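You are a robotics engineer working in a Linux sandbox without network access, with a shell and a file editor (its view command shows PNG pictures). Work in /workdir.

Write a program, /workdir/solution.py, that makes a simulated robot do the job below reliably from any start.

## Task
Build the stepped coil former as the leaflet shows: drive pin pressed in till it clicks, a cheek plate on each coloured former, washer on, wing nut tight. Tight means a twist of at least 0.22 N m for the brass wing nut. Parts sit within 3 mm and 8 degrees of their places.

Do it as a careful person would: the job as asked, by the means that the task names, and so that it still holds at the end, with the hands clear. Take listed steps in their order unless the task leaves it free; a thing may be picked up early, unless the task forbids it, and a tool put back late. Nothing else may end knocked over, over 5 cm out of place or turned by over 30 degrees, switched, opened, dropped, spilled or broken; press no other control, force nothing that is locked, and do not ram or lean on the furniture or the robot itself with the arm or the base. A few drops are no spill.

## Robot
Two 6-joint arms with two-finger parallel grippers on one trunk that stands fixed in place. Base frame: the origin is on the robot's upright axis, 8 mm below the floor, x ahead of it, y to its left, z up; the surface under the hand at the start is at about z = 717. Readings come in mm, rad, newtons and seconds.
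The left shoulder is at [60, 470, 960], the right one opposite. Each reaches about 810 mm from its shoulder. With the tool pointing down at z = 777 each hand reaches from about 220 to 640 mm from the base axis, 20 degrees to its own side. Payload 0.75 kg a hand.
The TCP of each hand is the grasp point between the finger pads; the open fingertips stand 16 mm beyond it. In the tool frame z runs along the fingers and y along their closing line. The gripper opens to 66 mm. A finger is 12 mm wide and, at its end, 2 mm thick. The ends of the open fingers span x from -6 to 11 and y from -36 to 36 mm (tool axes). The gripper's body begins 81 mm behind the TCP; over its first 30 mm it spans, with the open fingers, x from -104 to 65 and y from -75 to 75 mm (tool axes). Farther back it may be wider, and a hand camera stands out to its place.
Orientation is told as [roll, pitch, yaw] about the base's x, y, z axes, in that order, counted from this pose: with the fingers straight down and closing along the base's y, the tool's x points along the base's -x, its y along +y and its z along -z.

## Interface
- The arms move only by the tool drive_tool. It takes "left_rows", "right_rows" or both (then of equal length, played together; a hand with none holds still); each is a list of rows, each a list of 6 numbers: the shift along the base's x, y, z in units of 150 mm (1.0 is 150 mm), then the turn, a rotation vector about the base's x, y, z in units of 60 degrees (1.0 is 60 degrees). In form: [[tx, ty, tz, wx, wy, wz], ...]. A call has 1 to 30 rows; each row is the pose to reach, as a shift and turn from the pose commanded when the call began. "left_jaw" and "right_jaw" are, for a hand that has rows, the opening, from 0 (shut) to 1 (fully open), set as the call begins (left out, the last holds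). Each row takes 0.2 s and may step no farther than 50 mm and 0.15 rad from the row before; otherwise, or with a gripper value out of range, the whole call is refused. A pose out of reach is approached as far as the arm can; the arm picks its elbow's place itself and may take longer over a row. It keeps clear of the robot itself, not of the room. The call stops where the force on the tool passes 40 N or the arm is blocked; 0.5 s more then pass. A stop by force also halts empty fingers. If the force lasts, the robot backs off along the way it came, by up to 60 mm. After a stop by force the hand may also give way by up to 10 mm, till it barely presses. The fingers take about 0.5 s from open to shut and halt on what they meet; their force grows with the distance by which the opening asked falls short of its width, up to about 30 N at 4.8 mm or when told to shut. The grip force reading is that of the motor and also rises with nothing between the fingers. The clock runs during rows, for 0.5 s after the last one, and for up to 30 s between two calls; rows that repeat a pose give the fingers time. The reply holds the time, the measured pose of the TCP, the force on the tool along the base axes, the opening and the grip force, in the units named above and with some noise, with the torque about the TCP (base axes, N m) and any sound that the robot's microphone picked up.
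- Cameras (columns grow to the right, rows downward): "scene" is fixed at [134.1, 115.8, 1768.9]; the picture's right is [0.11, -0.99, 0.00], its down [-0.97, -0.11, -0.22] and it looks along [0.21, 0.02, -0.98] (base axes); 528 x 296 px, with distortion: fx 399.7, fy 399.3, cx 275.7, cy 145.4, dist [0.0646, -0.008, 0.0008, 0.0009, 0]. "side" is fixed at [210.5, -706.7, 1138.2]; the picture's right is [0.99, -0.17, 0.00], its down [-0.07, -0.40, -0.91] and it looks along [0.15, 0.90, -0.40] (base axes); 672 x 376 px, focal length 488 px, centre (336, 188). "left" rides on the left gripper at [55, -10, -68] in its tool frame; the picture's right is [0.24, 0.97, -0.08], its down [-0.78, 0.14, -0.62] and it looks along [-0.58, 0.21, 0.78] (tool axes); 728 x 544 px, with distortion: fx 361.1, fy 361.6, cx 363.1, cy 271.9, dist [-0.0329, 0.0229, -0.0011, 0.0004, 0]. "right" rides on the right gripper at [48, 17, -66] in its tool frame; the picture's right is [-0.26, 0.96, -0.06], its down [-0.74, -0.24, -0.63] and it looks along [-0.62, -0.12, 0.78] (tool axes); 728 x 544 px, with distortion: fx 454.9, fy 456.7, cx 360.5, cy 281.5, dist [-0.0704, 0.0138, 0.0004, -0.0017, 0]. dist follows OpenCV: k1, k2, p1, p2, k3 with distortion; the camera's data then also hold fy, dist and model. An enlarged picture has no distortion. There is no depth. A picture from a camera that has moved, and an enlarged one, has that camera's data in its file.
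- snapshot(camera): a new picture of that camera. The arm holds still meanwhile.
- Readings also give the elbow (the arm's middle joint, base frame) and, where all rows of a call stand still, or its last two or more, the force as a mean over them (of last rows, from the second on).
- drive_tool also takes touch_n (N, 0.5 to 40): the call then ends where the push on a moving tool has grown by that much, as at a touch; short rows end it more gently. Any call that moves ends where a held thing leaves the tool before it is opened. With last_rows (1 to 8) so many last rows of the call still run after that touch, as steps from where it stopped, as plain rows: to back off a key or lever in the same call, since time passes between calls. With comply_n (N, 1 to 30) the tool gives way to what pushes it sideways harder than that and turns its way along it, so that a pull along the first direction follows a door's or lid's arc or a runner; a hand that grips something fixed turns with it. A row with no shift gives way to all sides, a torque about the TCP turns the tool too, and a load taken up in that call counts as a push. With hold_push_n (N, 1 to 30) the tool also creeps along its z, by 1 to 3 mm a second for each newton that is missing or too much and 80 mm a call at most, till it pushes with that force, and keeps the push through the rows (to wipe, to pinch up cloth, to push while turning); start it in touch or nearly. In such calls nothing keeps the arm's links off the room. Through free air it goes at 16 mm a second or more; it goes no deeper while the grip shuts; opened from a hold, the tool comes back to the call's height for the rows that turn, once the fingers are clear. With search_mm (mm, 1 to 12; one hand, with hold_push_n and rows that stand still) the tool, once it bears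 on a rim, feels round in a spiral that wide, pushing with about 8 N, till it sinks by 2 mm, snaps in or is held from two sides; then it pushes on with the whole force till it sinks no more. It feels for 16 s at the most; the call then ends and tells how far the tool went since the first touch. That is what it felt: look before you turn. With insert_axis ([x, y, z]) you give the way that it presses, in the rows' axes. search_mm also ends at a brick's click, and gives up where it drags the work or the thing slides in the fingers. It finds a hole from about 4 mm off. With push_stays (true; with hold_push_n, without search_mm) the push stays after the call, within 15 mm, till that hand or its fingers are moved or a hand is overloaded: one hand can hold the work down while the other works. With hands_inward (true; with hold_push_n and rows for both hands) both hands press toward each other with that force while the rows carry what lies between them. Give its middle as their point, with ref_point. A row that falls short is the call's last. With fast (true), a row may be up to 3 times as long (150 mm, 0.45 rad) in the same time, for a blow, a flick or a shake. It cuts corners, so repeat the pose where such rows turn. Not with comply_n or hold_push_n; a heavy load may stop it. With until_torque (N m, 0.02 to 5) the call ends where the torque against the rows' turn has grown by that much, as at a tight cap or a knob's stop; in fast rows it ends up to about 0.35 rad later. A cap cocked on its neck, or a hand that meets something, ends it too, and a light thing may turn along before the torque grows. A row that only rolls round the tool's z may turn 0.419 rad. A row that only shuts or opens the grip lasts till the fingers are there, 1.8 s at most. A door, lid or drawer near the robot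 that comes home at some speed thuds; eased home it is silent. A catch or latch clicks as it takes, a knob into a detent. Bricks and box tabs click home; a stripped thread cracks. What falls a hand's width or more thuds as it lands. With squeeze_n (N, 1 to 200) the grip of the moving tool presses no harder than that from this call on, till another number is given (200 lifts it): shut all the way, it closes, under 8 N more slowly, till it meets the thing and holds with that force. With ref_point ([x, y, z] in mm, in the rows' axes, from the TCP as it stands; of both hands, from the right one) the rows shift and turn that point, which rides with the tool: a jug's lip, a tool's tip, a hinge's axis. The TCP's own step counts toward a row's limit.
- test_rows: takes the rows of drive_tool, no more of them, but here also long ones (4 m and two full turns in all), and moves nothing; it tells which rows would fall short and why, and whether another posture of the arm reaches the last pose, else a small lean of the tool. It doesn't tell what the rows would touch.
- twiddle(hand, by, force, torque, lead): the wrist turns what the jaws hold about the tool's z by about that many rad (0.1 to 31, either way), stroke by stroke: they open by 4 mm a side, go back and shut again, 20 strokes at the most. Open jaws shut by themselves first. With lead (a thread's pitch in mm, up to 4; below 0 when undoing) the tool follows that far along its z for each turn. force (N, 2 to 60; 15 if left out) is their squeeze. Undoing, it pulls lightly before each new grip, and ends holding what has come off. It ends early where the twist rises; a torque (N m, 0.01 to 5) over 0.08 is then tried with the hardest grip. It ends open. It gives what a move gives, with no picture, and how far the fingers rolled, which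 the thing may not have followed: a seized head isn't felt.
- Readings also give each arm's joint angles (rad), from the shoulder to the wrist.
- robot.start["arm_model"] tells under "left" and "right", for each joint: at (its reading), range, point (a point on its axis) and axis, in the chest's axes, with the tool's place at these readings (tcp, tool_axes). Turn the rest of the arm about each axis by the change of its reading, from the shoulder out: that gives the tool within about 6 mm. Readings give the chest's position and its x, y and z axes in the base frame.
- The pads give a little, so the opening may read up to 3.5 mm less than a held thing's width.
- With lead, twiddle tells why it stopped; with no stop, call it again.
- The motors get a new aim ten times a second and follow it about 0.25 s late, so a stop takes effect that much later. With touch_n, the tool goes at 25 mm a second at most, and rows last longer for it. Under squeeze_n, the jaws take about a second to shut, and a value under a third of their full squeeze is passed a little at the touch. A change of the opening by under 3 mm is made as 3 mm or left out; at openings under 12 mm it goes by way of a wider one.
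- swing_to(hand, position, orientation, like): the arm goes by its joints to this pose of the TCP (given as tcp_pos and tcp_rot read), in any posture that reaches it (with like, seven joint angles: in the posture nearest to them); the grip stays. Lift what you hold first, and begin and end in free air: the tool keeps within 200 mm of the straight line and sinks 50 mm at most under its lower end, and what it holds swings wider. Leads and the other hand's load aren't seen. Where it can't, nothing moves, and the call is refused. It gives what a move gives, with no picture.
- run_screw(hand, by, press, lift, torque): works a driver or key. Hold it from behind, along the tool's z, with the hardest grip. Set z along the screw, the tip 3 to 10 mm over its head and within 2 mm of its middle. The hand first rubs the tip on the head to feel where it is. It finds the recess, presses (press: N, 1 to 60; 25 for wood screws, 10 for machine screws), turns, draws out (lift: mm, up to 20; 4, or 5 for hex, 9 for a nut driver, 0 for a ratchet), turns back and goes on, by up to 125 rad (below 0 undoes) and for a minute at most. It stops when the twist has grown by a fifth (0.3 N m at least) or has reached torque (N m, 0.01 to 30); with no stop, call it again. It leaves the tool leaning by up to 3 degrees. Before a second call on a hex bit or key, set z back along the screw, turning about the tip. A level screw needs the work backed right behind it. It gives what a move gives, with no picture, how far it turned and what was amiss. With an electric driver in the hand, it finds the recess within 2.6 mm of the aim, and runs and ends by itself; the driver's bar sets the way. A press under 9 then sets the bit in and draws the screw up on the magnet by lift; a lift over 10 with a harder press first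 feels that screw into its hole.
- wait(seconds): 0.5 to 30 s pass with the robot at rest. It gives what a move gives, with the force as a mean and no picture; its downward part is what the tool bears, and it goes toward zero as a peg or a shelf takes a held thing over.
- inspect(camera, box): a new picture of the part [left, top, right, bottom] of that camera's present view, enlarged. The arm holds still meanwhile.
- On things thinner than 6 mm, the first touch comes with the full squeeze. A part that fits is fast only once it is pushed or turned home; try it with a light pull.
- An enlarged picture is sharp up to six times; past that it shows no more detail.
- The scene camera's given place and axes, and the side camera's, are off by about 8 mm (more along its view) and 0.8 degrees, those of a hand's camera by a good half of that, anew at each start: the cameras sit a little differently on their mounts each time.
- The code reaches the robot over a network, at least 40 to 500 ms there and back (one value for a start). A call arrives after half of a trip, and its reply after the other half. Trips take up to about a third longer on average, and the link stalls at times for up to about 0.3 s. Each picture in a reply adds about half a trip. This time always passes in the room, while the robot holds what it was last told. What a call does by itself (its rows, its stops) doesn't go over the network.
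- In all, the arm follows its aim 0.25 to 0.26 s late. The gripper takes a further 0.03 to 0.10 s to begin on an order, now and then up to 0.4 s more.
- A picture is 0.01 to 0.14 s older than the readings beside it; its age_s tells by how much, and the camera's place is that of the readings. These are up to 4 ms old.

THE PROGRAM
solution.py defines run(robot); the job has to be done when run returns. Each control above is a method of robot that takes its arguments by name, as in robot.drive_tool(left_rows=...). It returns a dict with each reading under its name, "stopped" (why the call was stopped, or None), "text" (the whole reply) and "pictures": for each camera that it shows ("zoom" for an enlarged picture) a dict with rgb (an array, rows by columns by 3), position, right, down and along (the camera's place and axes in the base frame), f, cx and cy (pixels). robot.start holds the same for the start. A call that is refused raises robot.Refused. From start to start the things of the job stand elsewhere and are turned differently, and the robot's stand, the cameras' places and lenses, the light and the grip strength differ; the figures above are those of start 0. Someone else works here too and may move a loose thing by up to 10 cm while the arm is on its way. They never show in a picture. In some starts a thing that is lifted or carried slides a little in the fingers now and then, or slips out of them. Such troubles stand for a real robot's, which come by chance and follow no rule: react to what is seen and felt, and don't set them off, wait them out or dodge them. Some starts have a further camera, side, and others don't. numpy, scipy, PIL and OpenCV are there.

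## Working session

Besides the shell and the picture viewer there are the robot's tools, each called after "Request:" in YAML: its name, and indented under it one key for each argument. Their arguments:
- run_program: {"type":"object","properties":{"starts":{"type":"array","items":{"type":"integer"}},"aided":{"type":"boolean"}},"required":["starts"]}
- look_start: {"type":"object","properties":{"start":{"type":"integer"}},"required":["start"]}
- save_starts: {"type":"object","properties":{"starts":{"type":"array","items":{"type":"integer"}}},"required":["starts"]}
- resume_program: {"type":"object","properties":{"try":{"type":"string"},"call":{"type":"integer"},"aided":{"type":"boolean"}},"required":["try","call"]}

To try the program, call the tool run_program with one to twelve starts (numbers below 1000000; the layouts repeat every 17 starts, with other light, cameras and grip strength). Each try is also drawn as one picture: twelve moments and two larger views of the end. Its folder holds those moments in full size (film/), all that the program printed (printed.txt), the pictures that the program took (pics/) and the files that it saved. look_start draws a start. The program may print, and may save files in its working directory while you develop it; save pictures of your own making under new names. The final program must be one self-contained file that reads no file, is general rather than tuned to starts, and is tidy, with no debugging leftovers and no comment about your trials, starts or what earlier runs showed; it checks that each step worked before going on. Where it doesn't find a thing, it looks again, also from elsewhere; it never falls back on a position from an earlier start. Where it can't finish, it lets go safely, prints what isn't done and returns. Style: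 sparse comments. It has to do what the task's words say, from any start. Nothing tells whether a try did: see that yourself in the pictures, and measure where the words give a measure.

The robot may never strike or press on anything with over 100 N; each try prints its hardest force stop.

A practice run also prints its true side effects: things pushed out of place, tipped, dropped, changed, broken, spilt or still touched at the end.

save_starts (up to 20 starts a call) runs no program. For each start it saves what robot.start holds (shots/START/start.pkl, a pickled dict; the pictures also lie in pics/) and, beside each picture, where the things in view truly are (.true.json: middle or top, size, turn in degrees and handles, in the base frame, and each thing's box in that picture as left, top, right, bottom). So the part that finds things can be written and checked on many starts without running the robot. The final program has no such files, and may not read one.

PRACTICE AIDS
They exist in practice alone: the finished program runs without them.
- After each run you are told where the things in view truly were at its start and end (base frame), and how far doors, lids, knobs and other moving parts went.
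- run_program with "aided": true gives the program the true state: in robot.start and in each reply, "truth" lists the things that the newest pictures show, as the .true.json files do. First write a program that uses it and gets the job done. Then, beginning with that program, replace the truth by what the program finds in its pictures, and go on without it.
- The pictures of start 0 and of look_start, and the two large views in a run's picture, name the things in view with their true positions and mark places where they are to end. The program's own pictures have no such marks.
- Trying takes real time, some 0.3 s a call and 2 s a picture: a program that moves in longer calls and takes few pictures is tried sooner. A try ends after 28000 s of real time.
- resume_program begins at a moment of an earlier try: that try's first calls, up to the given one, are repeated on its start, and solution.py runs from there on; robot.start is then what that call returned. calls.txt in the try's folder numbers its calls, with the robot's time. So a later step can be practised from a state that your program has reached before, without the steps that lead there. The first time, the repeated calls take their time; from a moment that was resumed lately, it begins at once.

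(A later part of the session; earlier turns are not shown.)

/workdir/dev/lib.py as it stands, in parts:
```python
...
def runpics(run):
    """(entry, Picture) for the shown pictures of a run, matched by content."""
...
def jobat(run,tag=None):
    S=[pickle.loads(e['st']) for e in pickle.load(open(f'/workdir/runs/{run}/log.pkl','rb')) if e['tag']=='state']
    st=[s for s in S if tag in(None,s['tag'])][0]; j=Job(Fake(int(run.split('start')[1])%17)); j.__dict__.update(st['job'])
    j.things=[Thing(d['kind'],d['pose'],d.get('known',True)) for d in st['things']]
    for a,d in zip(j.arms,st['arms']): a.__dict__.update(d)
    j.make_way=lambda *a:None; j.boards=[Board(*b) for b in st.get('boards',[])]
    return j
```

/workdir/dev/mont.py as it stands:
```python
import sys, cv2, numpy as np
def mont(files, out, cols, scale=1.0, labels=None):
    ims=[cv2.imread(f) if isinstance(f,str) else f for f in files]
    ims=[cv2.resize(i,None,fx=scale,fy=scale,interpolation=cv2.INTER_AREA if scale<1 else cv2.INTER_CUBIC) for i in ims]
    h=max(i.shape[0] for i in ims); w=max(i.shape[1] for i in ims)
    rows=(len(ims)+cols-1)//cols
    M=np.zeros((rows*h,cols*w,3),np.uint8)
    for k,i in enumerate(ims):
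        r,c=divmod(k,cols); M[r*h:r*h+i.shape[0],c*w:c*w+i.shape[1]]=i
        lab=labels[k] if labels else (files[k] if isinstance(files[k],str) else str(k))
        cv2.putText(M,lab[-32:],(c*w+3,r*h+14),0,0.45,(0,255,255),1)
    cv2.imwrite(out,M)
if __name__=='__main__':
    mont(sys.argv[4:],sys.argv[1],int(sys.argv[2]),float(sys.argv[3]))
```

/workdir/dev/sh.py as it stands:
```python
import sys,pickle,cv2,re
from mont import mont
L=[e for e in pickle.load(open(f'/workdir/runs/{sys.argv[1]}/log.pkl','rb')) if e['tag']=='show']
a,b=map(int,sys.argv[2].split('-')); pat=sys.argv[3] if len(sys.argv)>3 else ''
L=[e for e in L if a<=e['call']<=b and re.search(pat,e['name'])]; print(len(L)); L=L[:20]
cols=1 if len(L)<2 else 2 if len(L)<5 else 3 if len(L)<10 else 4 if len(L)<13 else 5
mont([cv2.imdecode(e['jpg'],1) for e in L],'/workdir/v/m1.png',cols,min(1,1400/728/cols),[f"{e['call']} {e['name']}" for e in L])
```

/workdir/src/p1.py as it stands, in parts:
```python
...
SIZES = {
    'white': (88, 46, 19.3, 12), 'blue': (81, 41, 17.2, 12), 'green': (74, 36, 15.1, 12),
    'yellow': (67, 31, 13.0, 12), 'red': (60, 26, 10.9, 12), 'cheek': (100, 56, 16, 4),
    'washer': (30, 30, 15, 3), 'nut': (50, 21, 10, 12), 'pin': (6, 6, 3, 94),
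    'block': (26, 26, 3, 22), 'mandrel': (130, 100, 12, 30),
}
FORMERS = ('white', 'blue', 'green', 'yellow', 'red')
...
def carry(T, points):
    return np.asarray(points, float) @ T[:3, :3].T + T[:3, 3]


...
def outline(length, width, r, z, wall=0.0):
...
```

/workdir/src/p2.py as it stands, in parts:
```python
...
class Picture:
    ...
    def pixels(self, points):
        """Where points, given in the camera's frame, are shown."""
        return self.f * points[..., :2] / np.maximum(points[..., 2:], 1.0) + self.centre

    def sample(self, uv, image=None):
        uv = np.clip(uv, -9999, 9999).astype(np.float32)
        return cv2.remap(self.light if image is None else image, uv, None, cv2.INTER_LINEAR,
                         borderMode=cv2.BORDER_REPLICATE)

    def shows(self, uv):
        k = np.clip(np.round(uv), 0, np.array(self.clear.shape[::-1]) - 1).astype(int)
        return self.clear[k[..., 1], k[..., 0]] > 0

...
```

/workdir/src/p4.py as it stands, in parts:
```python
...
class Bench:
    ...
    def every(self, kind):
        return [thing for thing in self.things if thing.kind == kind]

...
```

View /workdir/v/m1.png

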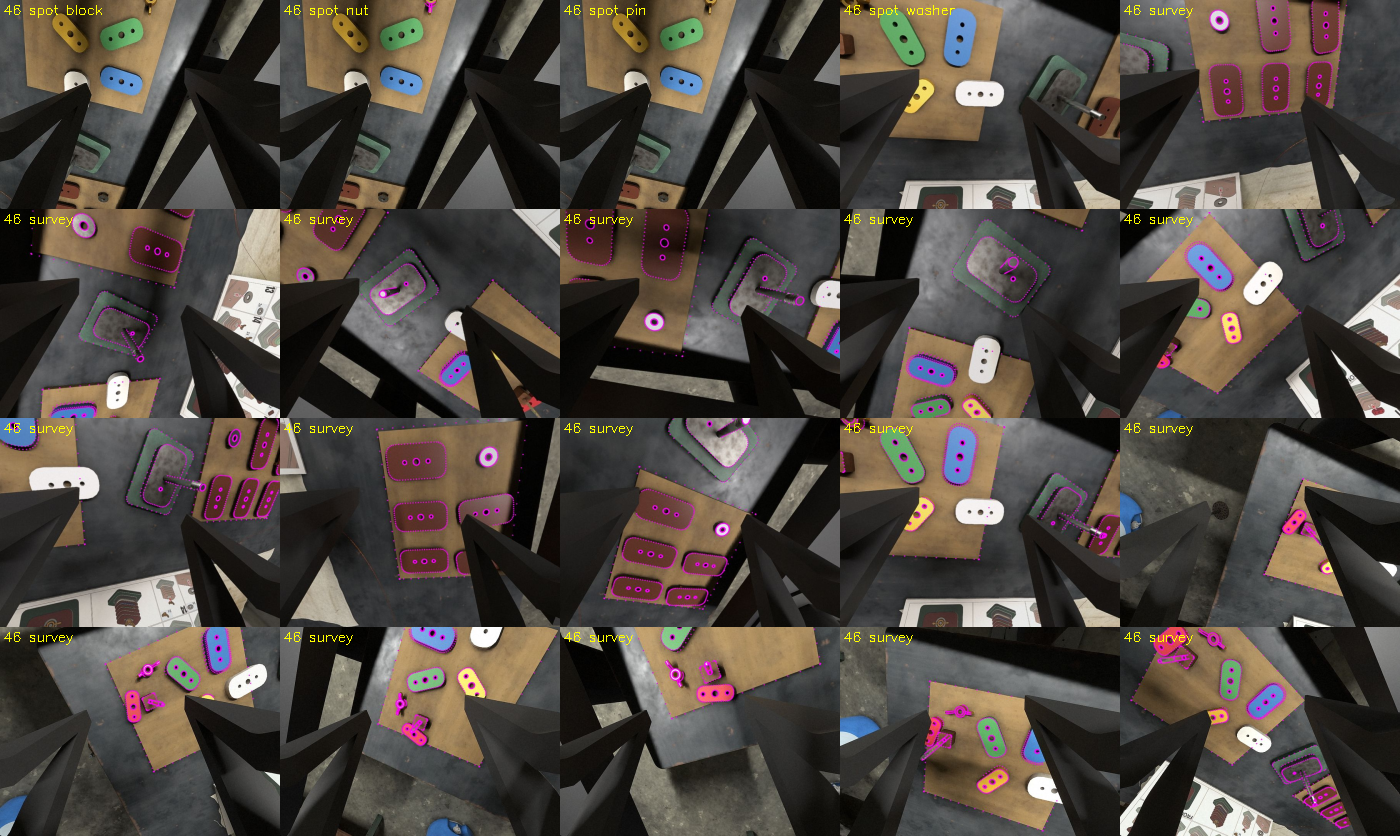

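```bash
cd /workdir/dev; python3 - <<'E'
from lib import *
j=jobat('031_start8','survey'); print(j.every('white')[0].pose)
for a in j.arms: print(a.error*np.r_[[57]*6,1,1,1,57,57,57,1,1,1,57,57,57])
E
grep " cal " ../runs/031_start8/notes.txt | head -10; python3 sh.py 031_start8 50-230 "^(pin|held 0.[89]|white|blue|spot white)"
```

```text
[[  1.    -0.03  -0.   311.93]
 [  0.03   1.     0.    41.59]
 [  0.    -0.     1.   729.53]
 [  0.     0.     0.     1.  ]]
[ 0.78  0.11  0.02 -3.98  1.33 -0.69  0.02  0.25 -0.95  0.24 -0.13 -0.08 -0.15  0.25 -0.37  0.13  0.08  0.07]
[-1.16 -0.1   0.07  4.86 -0.46 -1.13 -0.02 -0.25  0.95  0.08 -0.01 -0.07  0.1  -0.09  0.47  0.05 -0.09 -0.06]
23 cal 5 0.97 [0.07 0.21 0.67 0.65 0.72 0.14]
23 cal 7 0.971 [0.08 0.11 0.77 0.18 0.49 0.11]
23 cal 9 0.973 [0.04 0.03 0.14 0.21 0.31 0.14]
23 cal 11 0.969 [0.08 0.05 0.14 0.23 0.21 0.13]
23 cal 14 0.969 [0.09 0.07 0.23 0.13 0.2  0.1 ]
23 cal 17 0.969 [0.13 0.09 0.15 0.23 0.19 0.07]
23 cal 20 0.969 [0.1  0.09 0.22 0.23 0.18 0.09]
23 cal 24 0.97 [0.08 0.17 0.27 0.27 0.18 0.09]
23 cal 27 0.97 [0.07 0.11 0.22 0.24 0.16 0.09]
23 cal 31 0.97 [0.08 0.09 0.14 0.24 0.15 0.06]
23
```

View /workdir/v/m1.png

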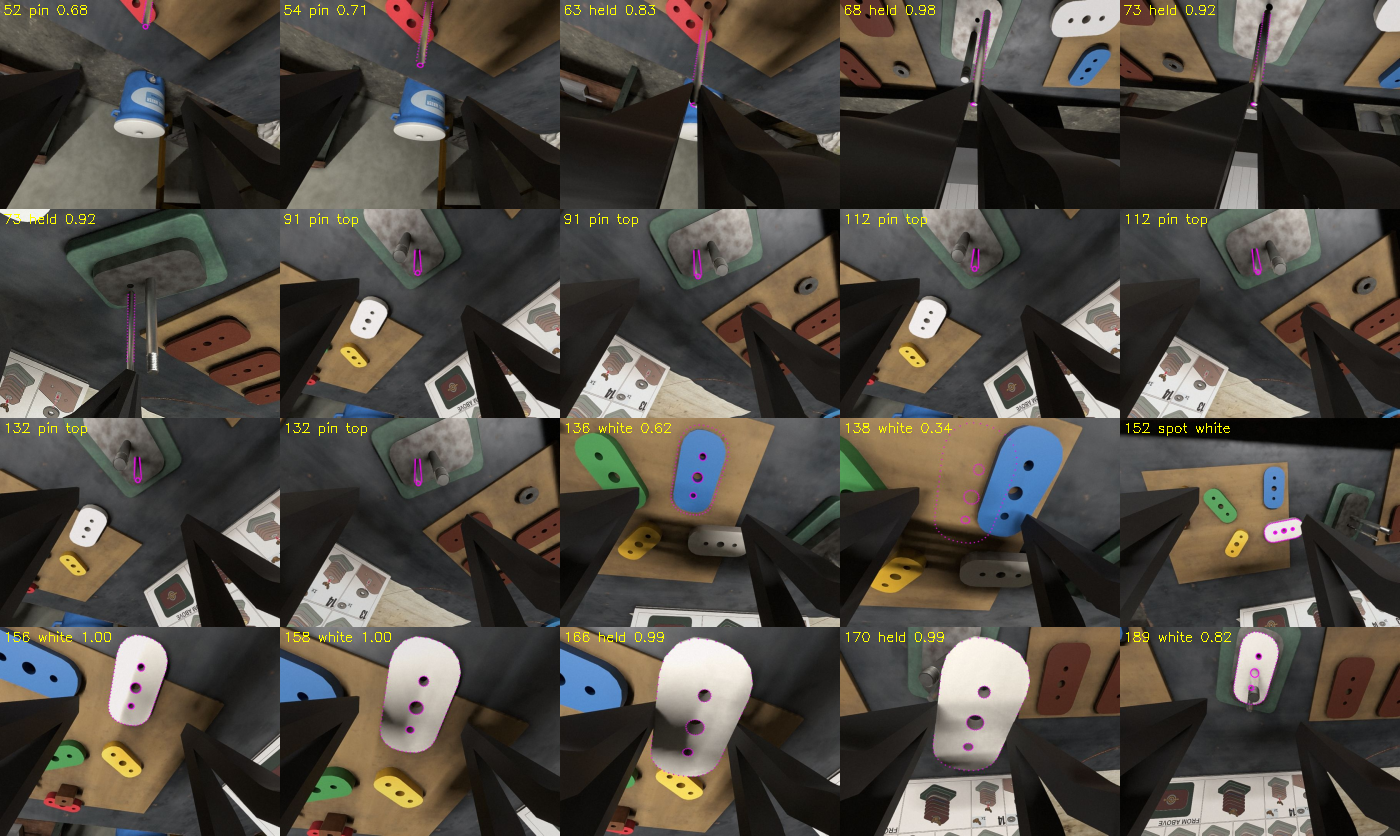

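```bash
cd /workdir/dev; awk '$1>=408 && $1<=440' ../runs/031_start8/notes.txt | grep -v -E "settle|down" | cut -c1-130 | head -12; grep " table " ../runs/031_start8/notes.txt | grep -o "('cheek[^)]*)" | tr '\n' ' '; echo; grep -h -A4 "plan cheek" ../runs/031_start0/notes.txt ../runs/031_start3/notes.txt| grep -E "plan|refresh" | awk '$2=="plan"{printf "\n%s c%s t%s ref%s ",$1,$4,$7,$9; n=0; next} n++==0{print_=$0; sub(/.*cheek/,"",print_); printf "%s",print_}'; echo; cat > q.py <<'E'
import sys,glob,re,numpy as np,collections
D=collections.defaultdict(list); T=collections.defaultdict(list); G=collections.defaultdict(list)
for f in sorted(sum((glob.glob(f'/workdir/runs/{p}*/notes.txt') for p in sys.argv[1:]),[])):
    last=''
    for l in open(f):
        w=l.replace('[',' ').replace(']',' ').split()
        if len(w)<3: continue
        if w[1] in('refresh','held'): D[w[1]+' '+('former' if w[2] in('white','blue','green','yellow','red') else w[2])+(' seated' if last=='home' else '')].append(float(w[3]))
        if w[1] in('witness','NUT'): D[w[1]].append(float(w[2]))
        if w[1:3]==['pin','top']: D['pin top'].append(float(w[3]))
        if w[1]=='TRY': T[w[2] if w[2] in('pin','nut','washer','cheek') else 'former'].append(int(w[3]))
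        if w[1]=='plan': kind=w[2]
        if w[1]=='STIR': T['stir'].append(0 if kind!='washer' else 1)
        if w[1:3]==['at','grip']: G[kind if kind in('pin','nut','washer','cheek') else 'former'].append([float(x) for x in w[3:6]])
        if w[1]!='settle': last=w[1]
for k in sorted(D): v=np.sort(D[k]); print(k,len(v),'low',v[:5].round(2),'med',np.median(v).round(2))
print({k:np.bincount(v).tolist() for k,v in T.items()}); print({k:np.abs(v).max(0).tolist() for k,v in G.items()})
E
python3 q.py 031; cat > w6.py <<'E'
from lib import *
for run in ('031_start0','031_start3','031_start8','031_start16','008_start5','008_start6'):
    j=jobat(run); P=[p for e,p in runpics(run) if e['name']=='survey']; out=[]
    for t in j.things:
        if t.kind in FORMERS:
            c=[]
            for p in P:
                L,W,r,_=np.array(SIZES[t.kind])*.72; uv=p.pixels(carry(inv(p.cam)@t.pose,outline(L,W,r,0)[:,:3])); ok=p.shows(uv)
                if ok.mean()>.6: c.append(cv2.cvtColor(np.median(p.sample(uv[None,ok],p.rgb),1,keepdims=True)/255,cv2.COLOR_RGB2HSV)[0,0])
            c=np.array(c); c[:,0]=(c[:,0]+60)%360-60; out.append(f"{t.kind} h{np.percentile(c[:,0],[10,90]).round()} s{np.percentile(c[:,1],[0,50,100]).round(2)}")
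    print(run,*sorted(out))
E
python3 w6.py
```

```text
408 refresh yellow 0.713 0.915 [ 0.19 -0.29  0.31 -0.   -0.01  0.31]
408 CHECKPOINT yellow t 767.2 cpu 99.257
411 TROUBLE the cheek plate cannot be reached
418 spot mandrel [0.91, 0.9, 0.9, 0.9, 0.9, 0.9]
418 FOUND mandrel [355.64 240.27 740.04] 0.001
424 spot cheek [0.96, 0.96, 0.96, 0.96, 0.96, 0.96]
424 FOUND cheek [360.21 577.06 729.6 ] 0.0
425 plan cheek 0.888 left tilt 0.0 66.0 0
428 refresh cheek 1.0 0.922 [ 0.14 -0.18  0.25 -0.    0.02  0.02]
430 refresh cheek 0.966 0.922 [-0.   -0.01 -0.06 -0.02  0.02 -0.01]
433 at grip [0.74 0.69 0.1 ]
434 width 53.2 54.23
('cheek', [369.0, 483.0, 730.0], True) ('cheek', [377.0, 389.0, 730.0], True) ('cheek', [360.0, 578.0, 729.0], True) ('cheek', [250.0, 470.0, 729.0], True) ('cheek', [246.0, 571.0, 729.0], True) 

163 c0.621 t0.0 ref0  0.992 1.0 [-0.35  0.02  0.55  0.   -0.01  0.03]
226 c0.838 t0.0 ref0  1.0 1.0 [-1.17  0.2   0.54  0.01  0.03  0.06]
321 c1.754 t0.25 ref0  1.0 1.0 [-0.17 -0.08  0.71 -0.    0.01  0.06]
442 c0.899 t0.0 ref0  0.992 1.0 [-0.19 -0.35  1.    0.01 -0.01 -0.  ]
534 c1.798 t0.25 ref0  0.883 1.0 [-0.32 -0.51  0.59 -0.    0.01 -0.16]
228 c0.428 t0.0 ref0  1.0 1.0 [-0.22 -0.16  0.22  0.   -0.04  0.05]
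340 c0.454 t0.0 ref0  1.0 1.0 [-0.15 -0.28  0.32  0.   -0.02 -0.01]
436 c1.085 t0.0 ref0  1.0 1.0 [-0.2  -0.06 -0.11  0.01 -0.02  0.03]
507 c0.725 t0.0 ref0  1.0 1.0 [-0.19 -0.08  0.52  0.   -0.   -0.02]
580 c1.473 t0.0 ref0  1.0 1.0 [-0.11 -0.07  0.17 -0.01 -0.03  0.  ]
NUT 56 low [0.75 0.75 0.75 0.79 0.79] med 0.83
held cheek 64 low [0.92 0.92 0.92 0.93 0.93] med 0.98
held former 65 low [0.85 0.93 0.97 0.98 0.98] med 1.0
held nut 18 low [0.59 0.67 0.68 0.71 0.72] med 0.79
held pin 13 low [0.7  0.75 0.83 0.84 0.91] med 0.92
held washer 35 low [0.77 0.77 0.78 0.78 0.8 ] med 0.89
pin top 11 low [0.78 0.79 0.8  0.83 0.85] med 0.86
refresh cheek 40 low [0.8  0.83 0.86 0.87 0.88] med 1.0
refresh cheek seated 20 low [0.76 0.76 0.77 0.78 0.78] med 0.83
refresh former 51 low [0.18 0.34 0.62 0.69 0.94] med 1.0
refresh former seated 20 low [0.54 0.63 0.71 0.79 0.82] med 0.83
refresh mandrel 143 low [0.6  0.64 0.71 0.73 0.74] med 0.87
refresh mandrel seated 7 low [0.82 0.86 0.88 0.91 0.92] med 0.91
refresh nut 12 low [0.74 0.77 0.81 0.82 0.82] med 0.85
refresh pin 8 low [0.68 0.71 0.77 0.78 0.91] med 0.84
refresh washer 14 low [0.91 0.93 0.94 0.94 0.98] med 0.98
refresh washer seated 4 low [0.72 0.8  0.84 0.89] med 0.82
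witness 4 low [0.81 0.85 0.93 0.94] med 0.89
{'pin': [4, 1], 'former': [20, 1], 'stir': [30, 30], 'cheek': [21, 1], 'washer': [10, 2], 'nut': [4]}
{'pin': [0.79, 1.3, 1.8], 'former': [2.06, 2.73, 2.68], 'cheek': [1.43, 1.02, 0.91], 'washer': [1.82, 0.91, 5.8], 'nut': [0.98, 3.26, 3.83]}
031_start0 blue h[218. 223.] s[0.55 0.59 0.68] green h[135. 137.] s[0.34 0.39 0.51] red h[ 8. 10.] s[0.67 0.71 0.82] white h[  2. 267.] s[0.   0.01 0.06] yellow h[51. 53.] s[0.49 0.5  0.64]
031_start3 blue h[213. 216.] s[0.53 0.62 0.67] green h[129. 130.] s[0.42 0.43 0.51] red h[2. 3.] s[0.65 0.73 0.75] white h[ 25. 266.] s[0.   0.02 0.07] yellow h[45. 52.] s[0.65 0.76 0.81]
031_start8 blue h[211. 213.] s[0.49 0.58 0.63] green h[123. 125.] s[0.35 0.43 0.47] red h[-3. -2.] s[0.59 0.63 0.68] white h[211. 214.] s[0.5  0.58 0.62] yellow h[43. 55.] s[0.52 0.58 0.76]
031_start16 blue h[218. 221.] s[0.55 0.61 0.68] green h[135. 139.] s[0.39 0.43 0.51] red h[1. 2.] s[0.62 0.69 0.72] white h[209. 248.] s[0.01 0.04 0.06] yellow h[44. 47.] s[0.7  0.74 0.79]
008_start5 blue h[167. 222.] s[0.08 0.63 0.68] green h[147. 193.] s[0.09 0.44 0.51] red h[  3. 237.] s[0.12 0.57 0.72] white h[120. 240.] s[0.   0.01 0.11] yellow h[ 50. 230.] s[0.1  0.64 0.71]
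008_start6 blue h[218. 220.] s[0.08 0.54 0.65] green h[ 80. 127.] s[0.11 0.3  0.41] red h[2. 3.] s[0.65 0.69 0.74] white h[-25. 257.] s[0.   0.07 0.13] yellow h[-7. 41.] s[0.12 0.4  0.71]
```

```bash
cd /workdir; for k in 3 16; do sed -n '/plan washer/,/CHECKPOINT washer/p' runs/031_start$k/notes.txt | grep -E "plan|place|grip|refresh washer|width"; done; grep -h -B3 -A2 -E "at grip .*[ -][2-9]\.[0-9]" runs/031_start{0,3,8,16}/notes.txt | grep -v settle | cut -c1-100 | head -30; awk '$1>=762 && $1<=807' runs/031_start16/notes.txt | grep -v -E "settle|spot" | cut -c1-130;  awk '$1>=700 && $1<=745' runs/031_start0/notes.txt | grep -E "held|TRY|home|NUT" | cut -c1-130; sed -n 408,412p runs/031_start8/calls.txt | cut -c1-300
```

```text
611 plan washer 0.563 left tilt 0.0 42.434 0
614 refresh washer 0.938 1.0 [-0.3  -0.14  0.26 -0.   -0.   -0.  ]
616 refresh washer 0.944 1.0 [ 0.15 -0.07 -0.47 -0.   -0.    0.01]
620 at grip [-1.82  0.1  -0.77]
623 width 27.1 28.434
685 place 0.194 [485.   408.   701.37] 0.0
694 plan washer 0.379 left tilt 0.0 42.434 0
698 refresh washer 1.0 1.0 [-0.94 -1.15 -1.15  0.05  0.03 -7.6 ]
700 refresh washer 0.975 1.0 [ 1.56  0.52 -4.48  0.03 -0.01 -2.16]
704 at grip [ 1.82 -0.36  5.8 ]
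707 width 27.4 28.434
733 refresh washer 0.721 1.0 [ 0.18 -0.94 -0.29 -0.   -0.    0.  ]
642 plan washer 0.755 left tilt 0.0 43.499 0
645 refresh washer 0.988 1.0 [ 0.02  0.27  0.67 -0.   -0.    0.  ]
647 refresh washer 0.906 1.0 [ 0.14 -0.15 -0.69 -0.01 -0.    2.84]
652 at grip [ 1.12 -0.91 -0.33]
654 width 28.1 29.499
720 place 0.206 [497.   408.   706.04] 0.524
729 plan washer 0.435 left tilt 0.0 43.499 0
733 refresh washer 1.0 1.0 [-1.07  0.87 -1.33 -0.2   0.01 10.35]
735 refresh washer 1.0 1.0 [ 1.43  0.19 -4.37  0.01  0.01 -0.  ]
738 at grip [1.26 0.25 4.13]
741 width 28.4 29.499
761 refresh washer 0.838 1.0 [ 0.7  -0.3   0.18  0.    0.    0.  ]
506 refresh red 1.0 1.0 [-0.05 -0.39  0.49 -0.   -0.    0.08]
509 at grip [ 2.06 -2.73  2.68]
--
652 at grip [-0.66  0.58  4.71]
--
716 at grip [ 0.98 -3.26  3.83]
--
268 at grip [ 0.33 -0.4   2.51]
269 width 9.2 9.478
--
704 at grip [ 1.82 -0.36  5.8 ]
--
321 at grip [-0.35  0.11  2.03]
322 width 33.8 34.862
--
735 refresh washer 1.0 1.0 [ 1.43  0.19 -4.37  0.01  0.01 -0.  ]
738 at grip [1.26 0.25 4.13]
763 plan nut 4.056 right tilt 0.5 26.666 0
766 refresh nut 0.812 1.0 [-0.25  0.1  -0.22  0.   -0.01  0.41]
768 refresh nut 0.82 1.0 [ 0.03  0.07  0.53 -0.02  0.02 -0.68]
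772 at grip [0.59 0.66 0.64]
773 width 18.6 19.666
775 held nut 0.833 0.923 [-0.06  0.08  0.57 -0.89  0.3   0.05] w 18.6
779 held nut 0.789 0.922 [-0.    0.01  0.1  -0.14 -0.04  0.02] w 18.6
779 refresh mandrel 0.873 0.645 [ 0.34 -0.24  0.21 -0.08  0.02  1.04]
781 held nut 0.8 0.924 [ 0.03 -0.02 -0.15  0.28  0.31 -0.  ] w 18.6
788 held nut 0.589 0.908 [-1.18  0.01 -0.9  -0.95 -7.33 -1.16] w 18.1
788 TRY nut 0 [ 0.53 -1.21  1.93] [ 1.53 -0.46 -2.22] [-4.3 -7.1  5. ]
789 STOPPED stopped in row 4 (right hand): the held thing left the tool; the commanded pose is now the measured one
789 TROUBLE the wing nut slipped out of the fingers
799 FOUND mandrel [349.62  32.15 733.58] 0.001
805 FOUND nut [349.94  32.02 835.59] 0.002
807 refresh mandrel 0.806 0.489 [ 0.06  0.   -0.53 -0.01  0.01 -0.08]
807 NUT 0.799 [-0.15 -0.28  9.71] 1.363 0.208
721 held nut 0.903 0.923 [ 0.62 -0.03  0.77 -0.3  -0.98  0.09] w 19.0
725 held nut 0.818 0.923 [-0.13 -0.04  0.27  0.02  0.65  0.56] w 19.0
727 held nut 0.825 0.926 [ 0.5   0.   -0.71  2.01 -0.   -0.13] w 19.0
734 held nut 0.807 0.906 [-0.24 -0.31  0.02  0.33  0.2  -1.2 ] w 18.8
734 TRY nut 0 [-0.65  0.16  3.73] [ 0.15 -0.26 -4.66] [ 0.2 -0.6  1.9]
736 home nut [ 0.26 -0.24 -4.67] -12.107
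741 NUT 0.872 [-0.25 -0.03  7.03] 1.287 2.342
408 767.3 s inspect
409 767.5 s test_rows
410 767.6 s test_rows
411 767.6 s test_rows
412 773.7 s drive_tool
```

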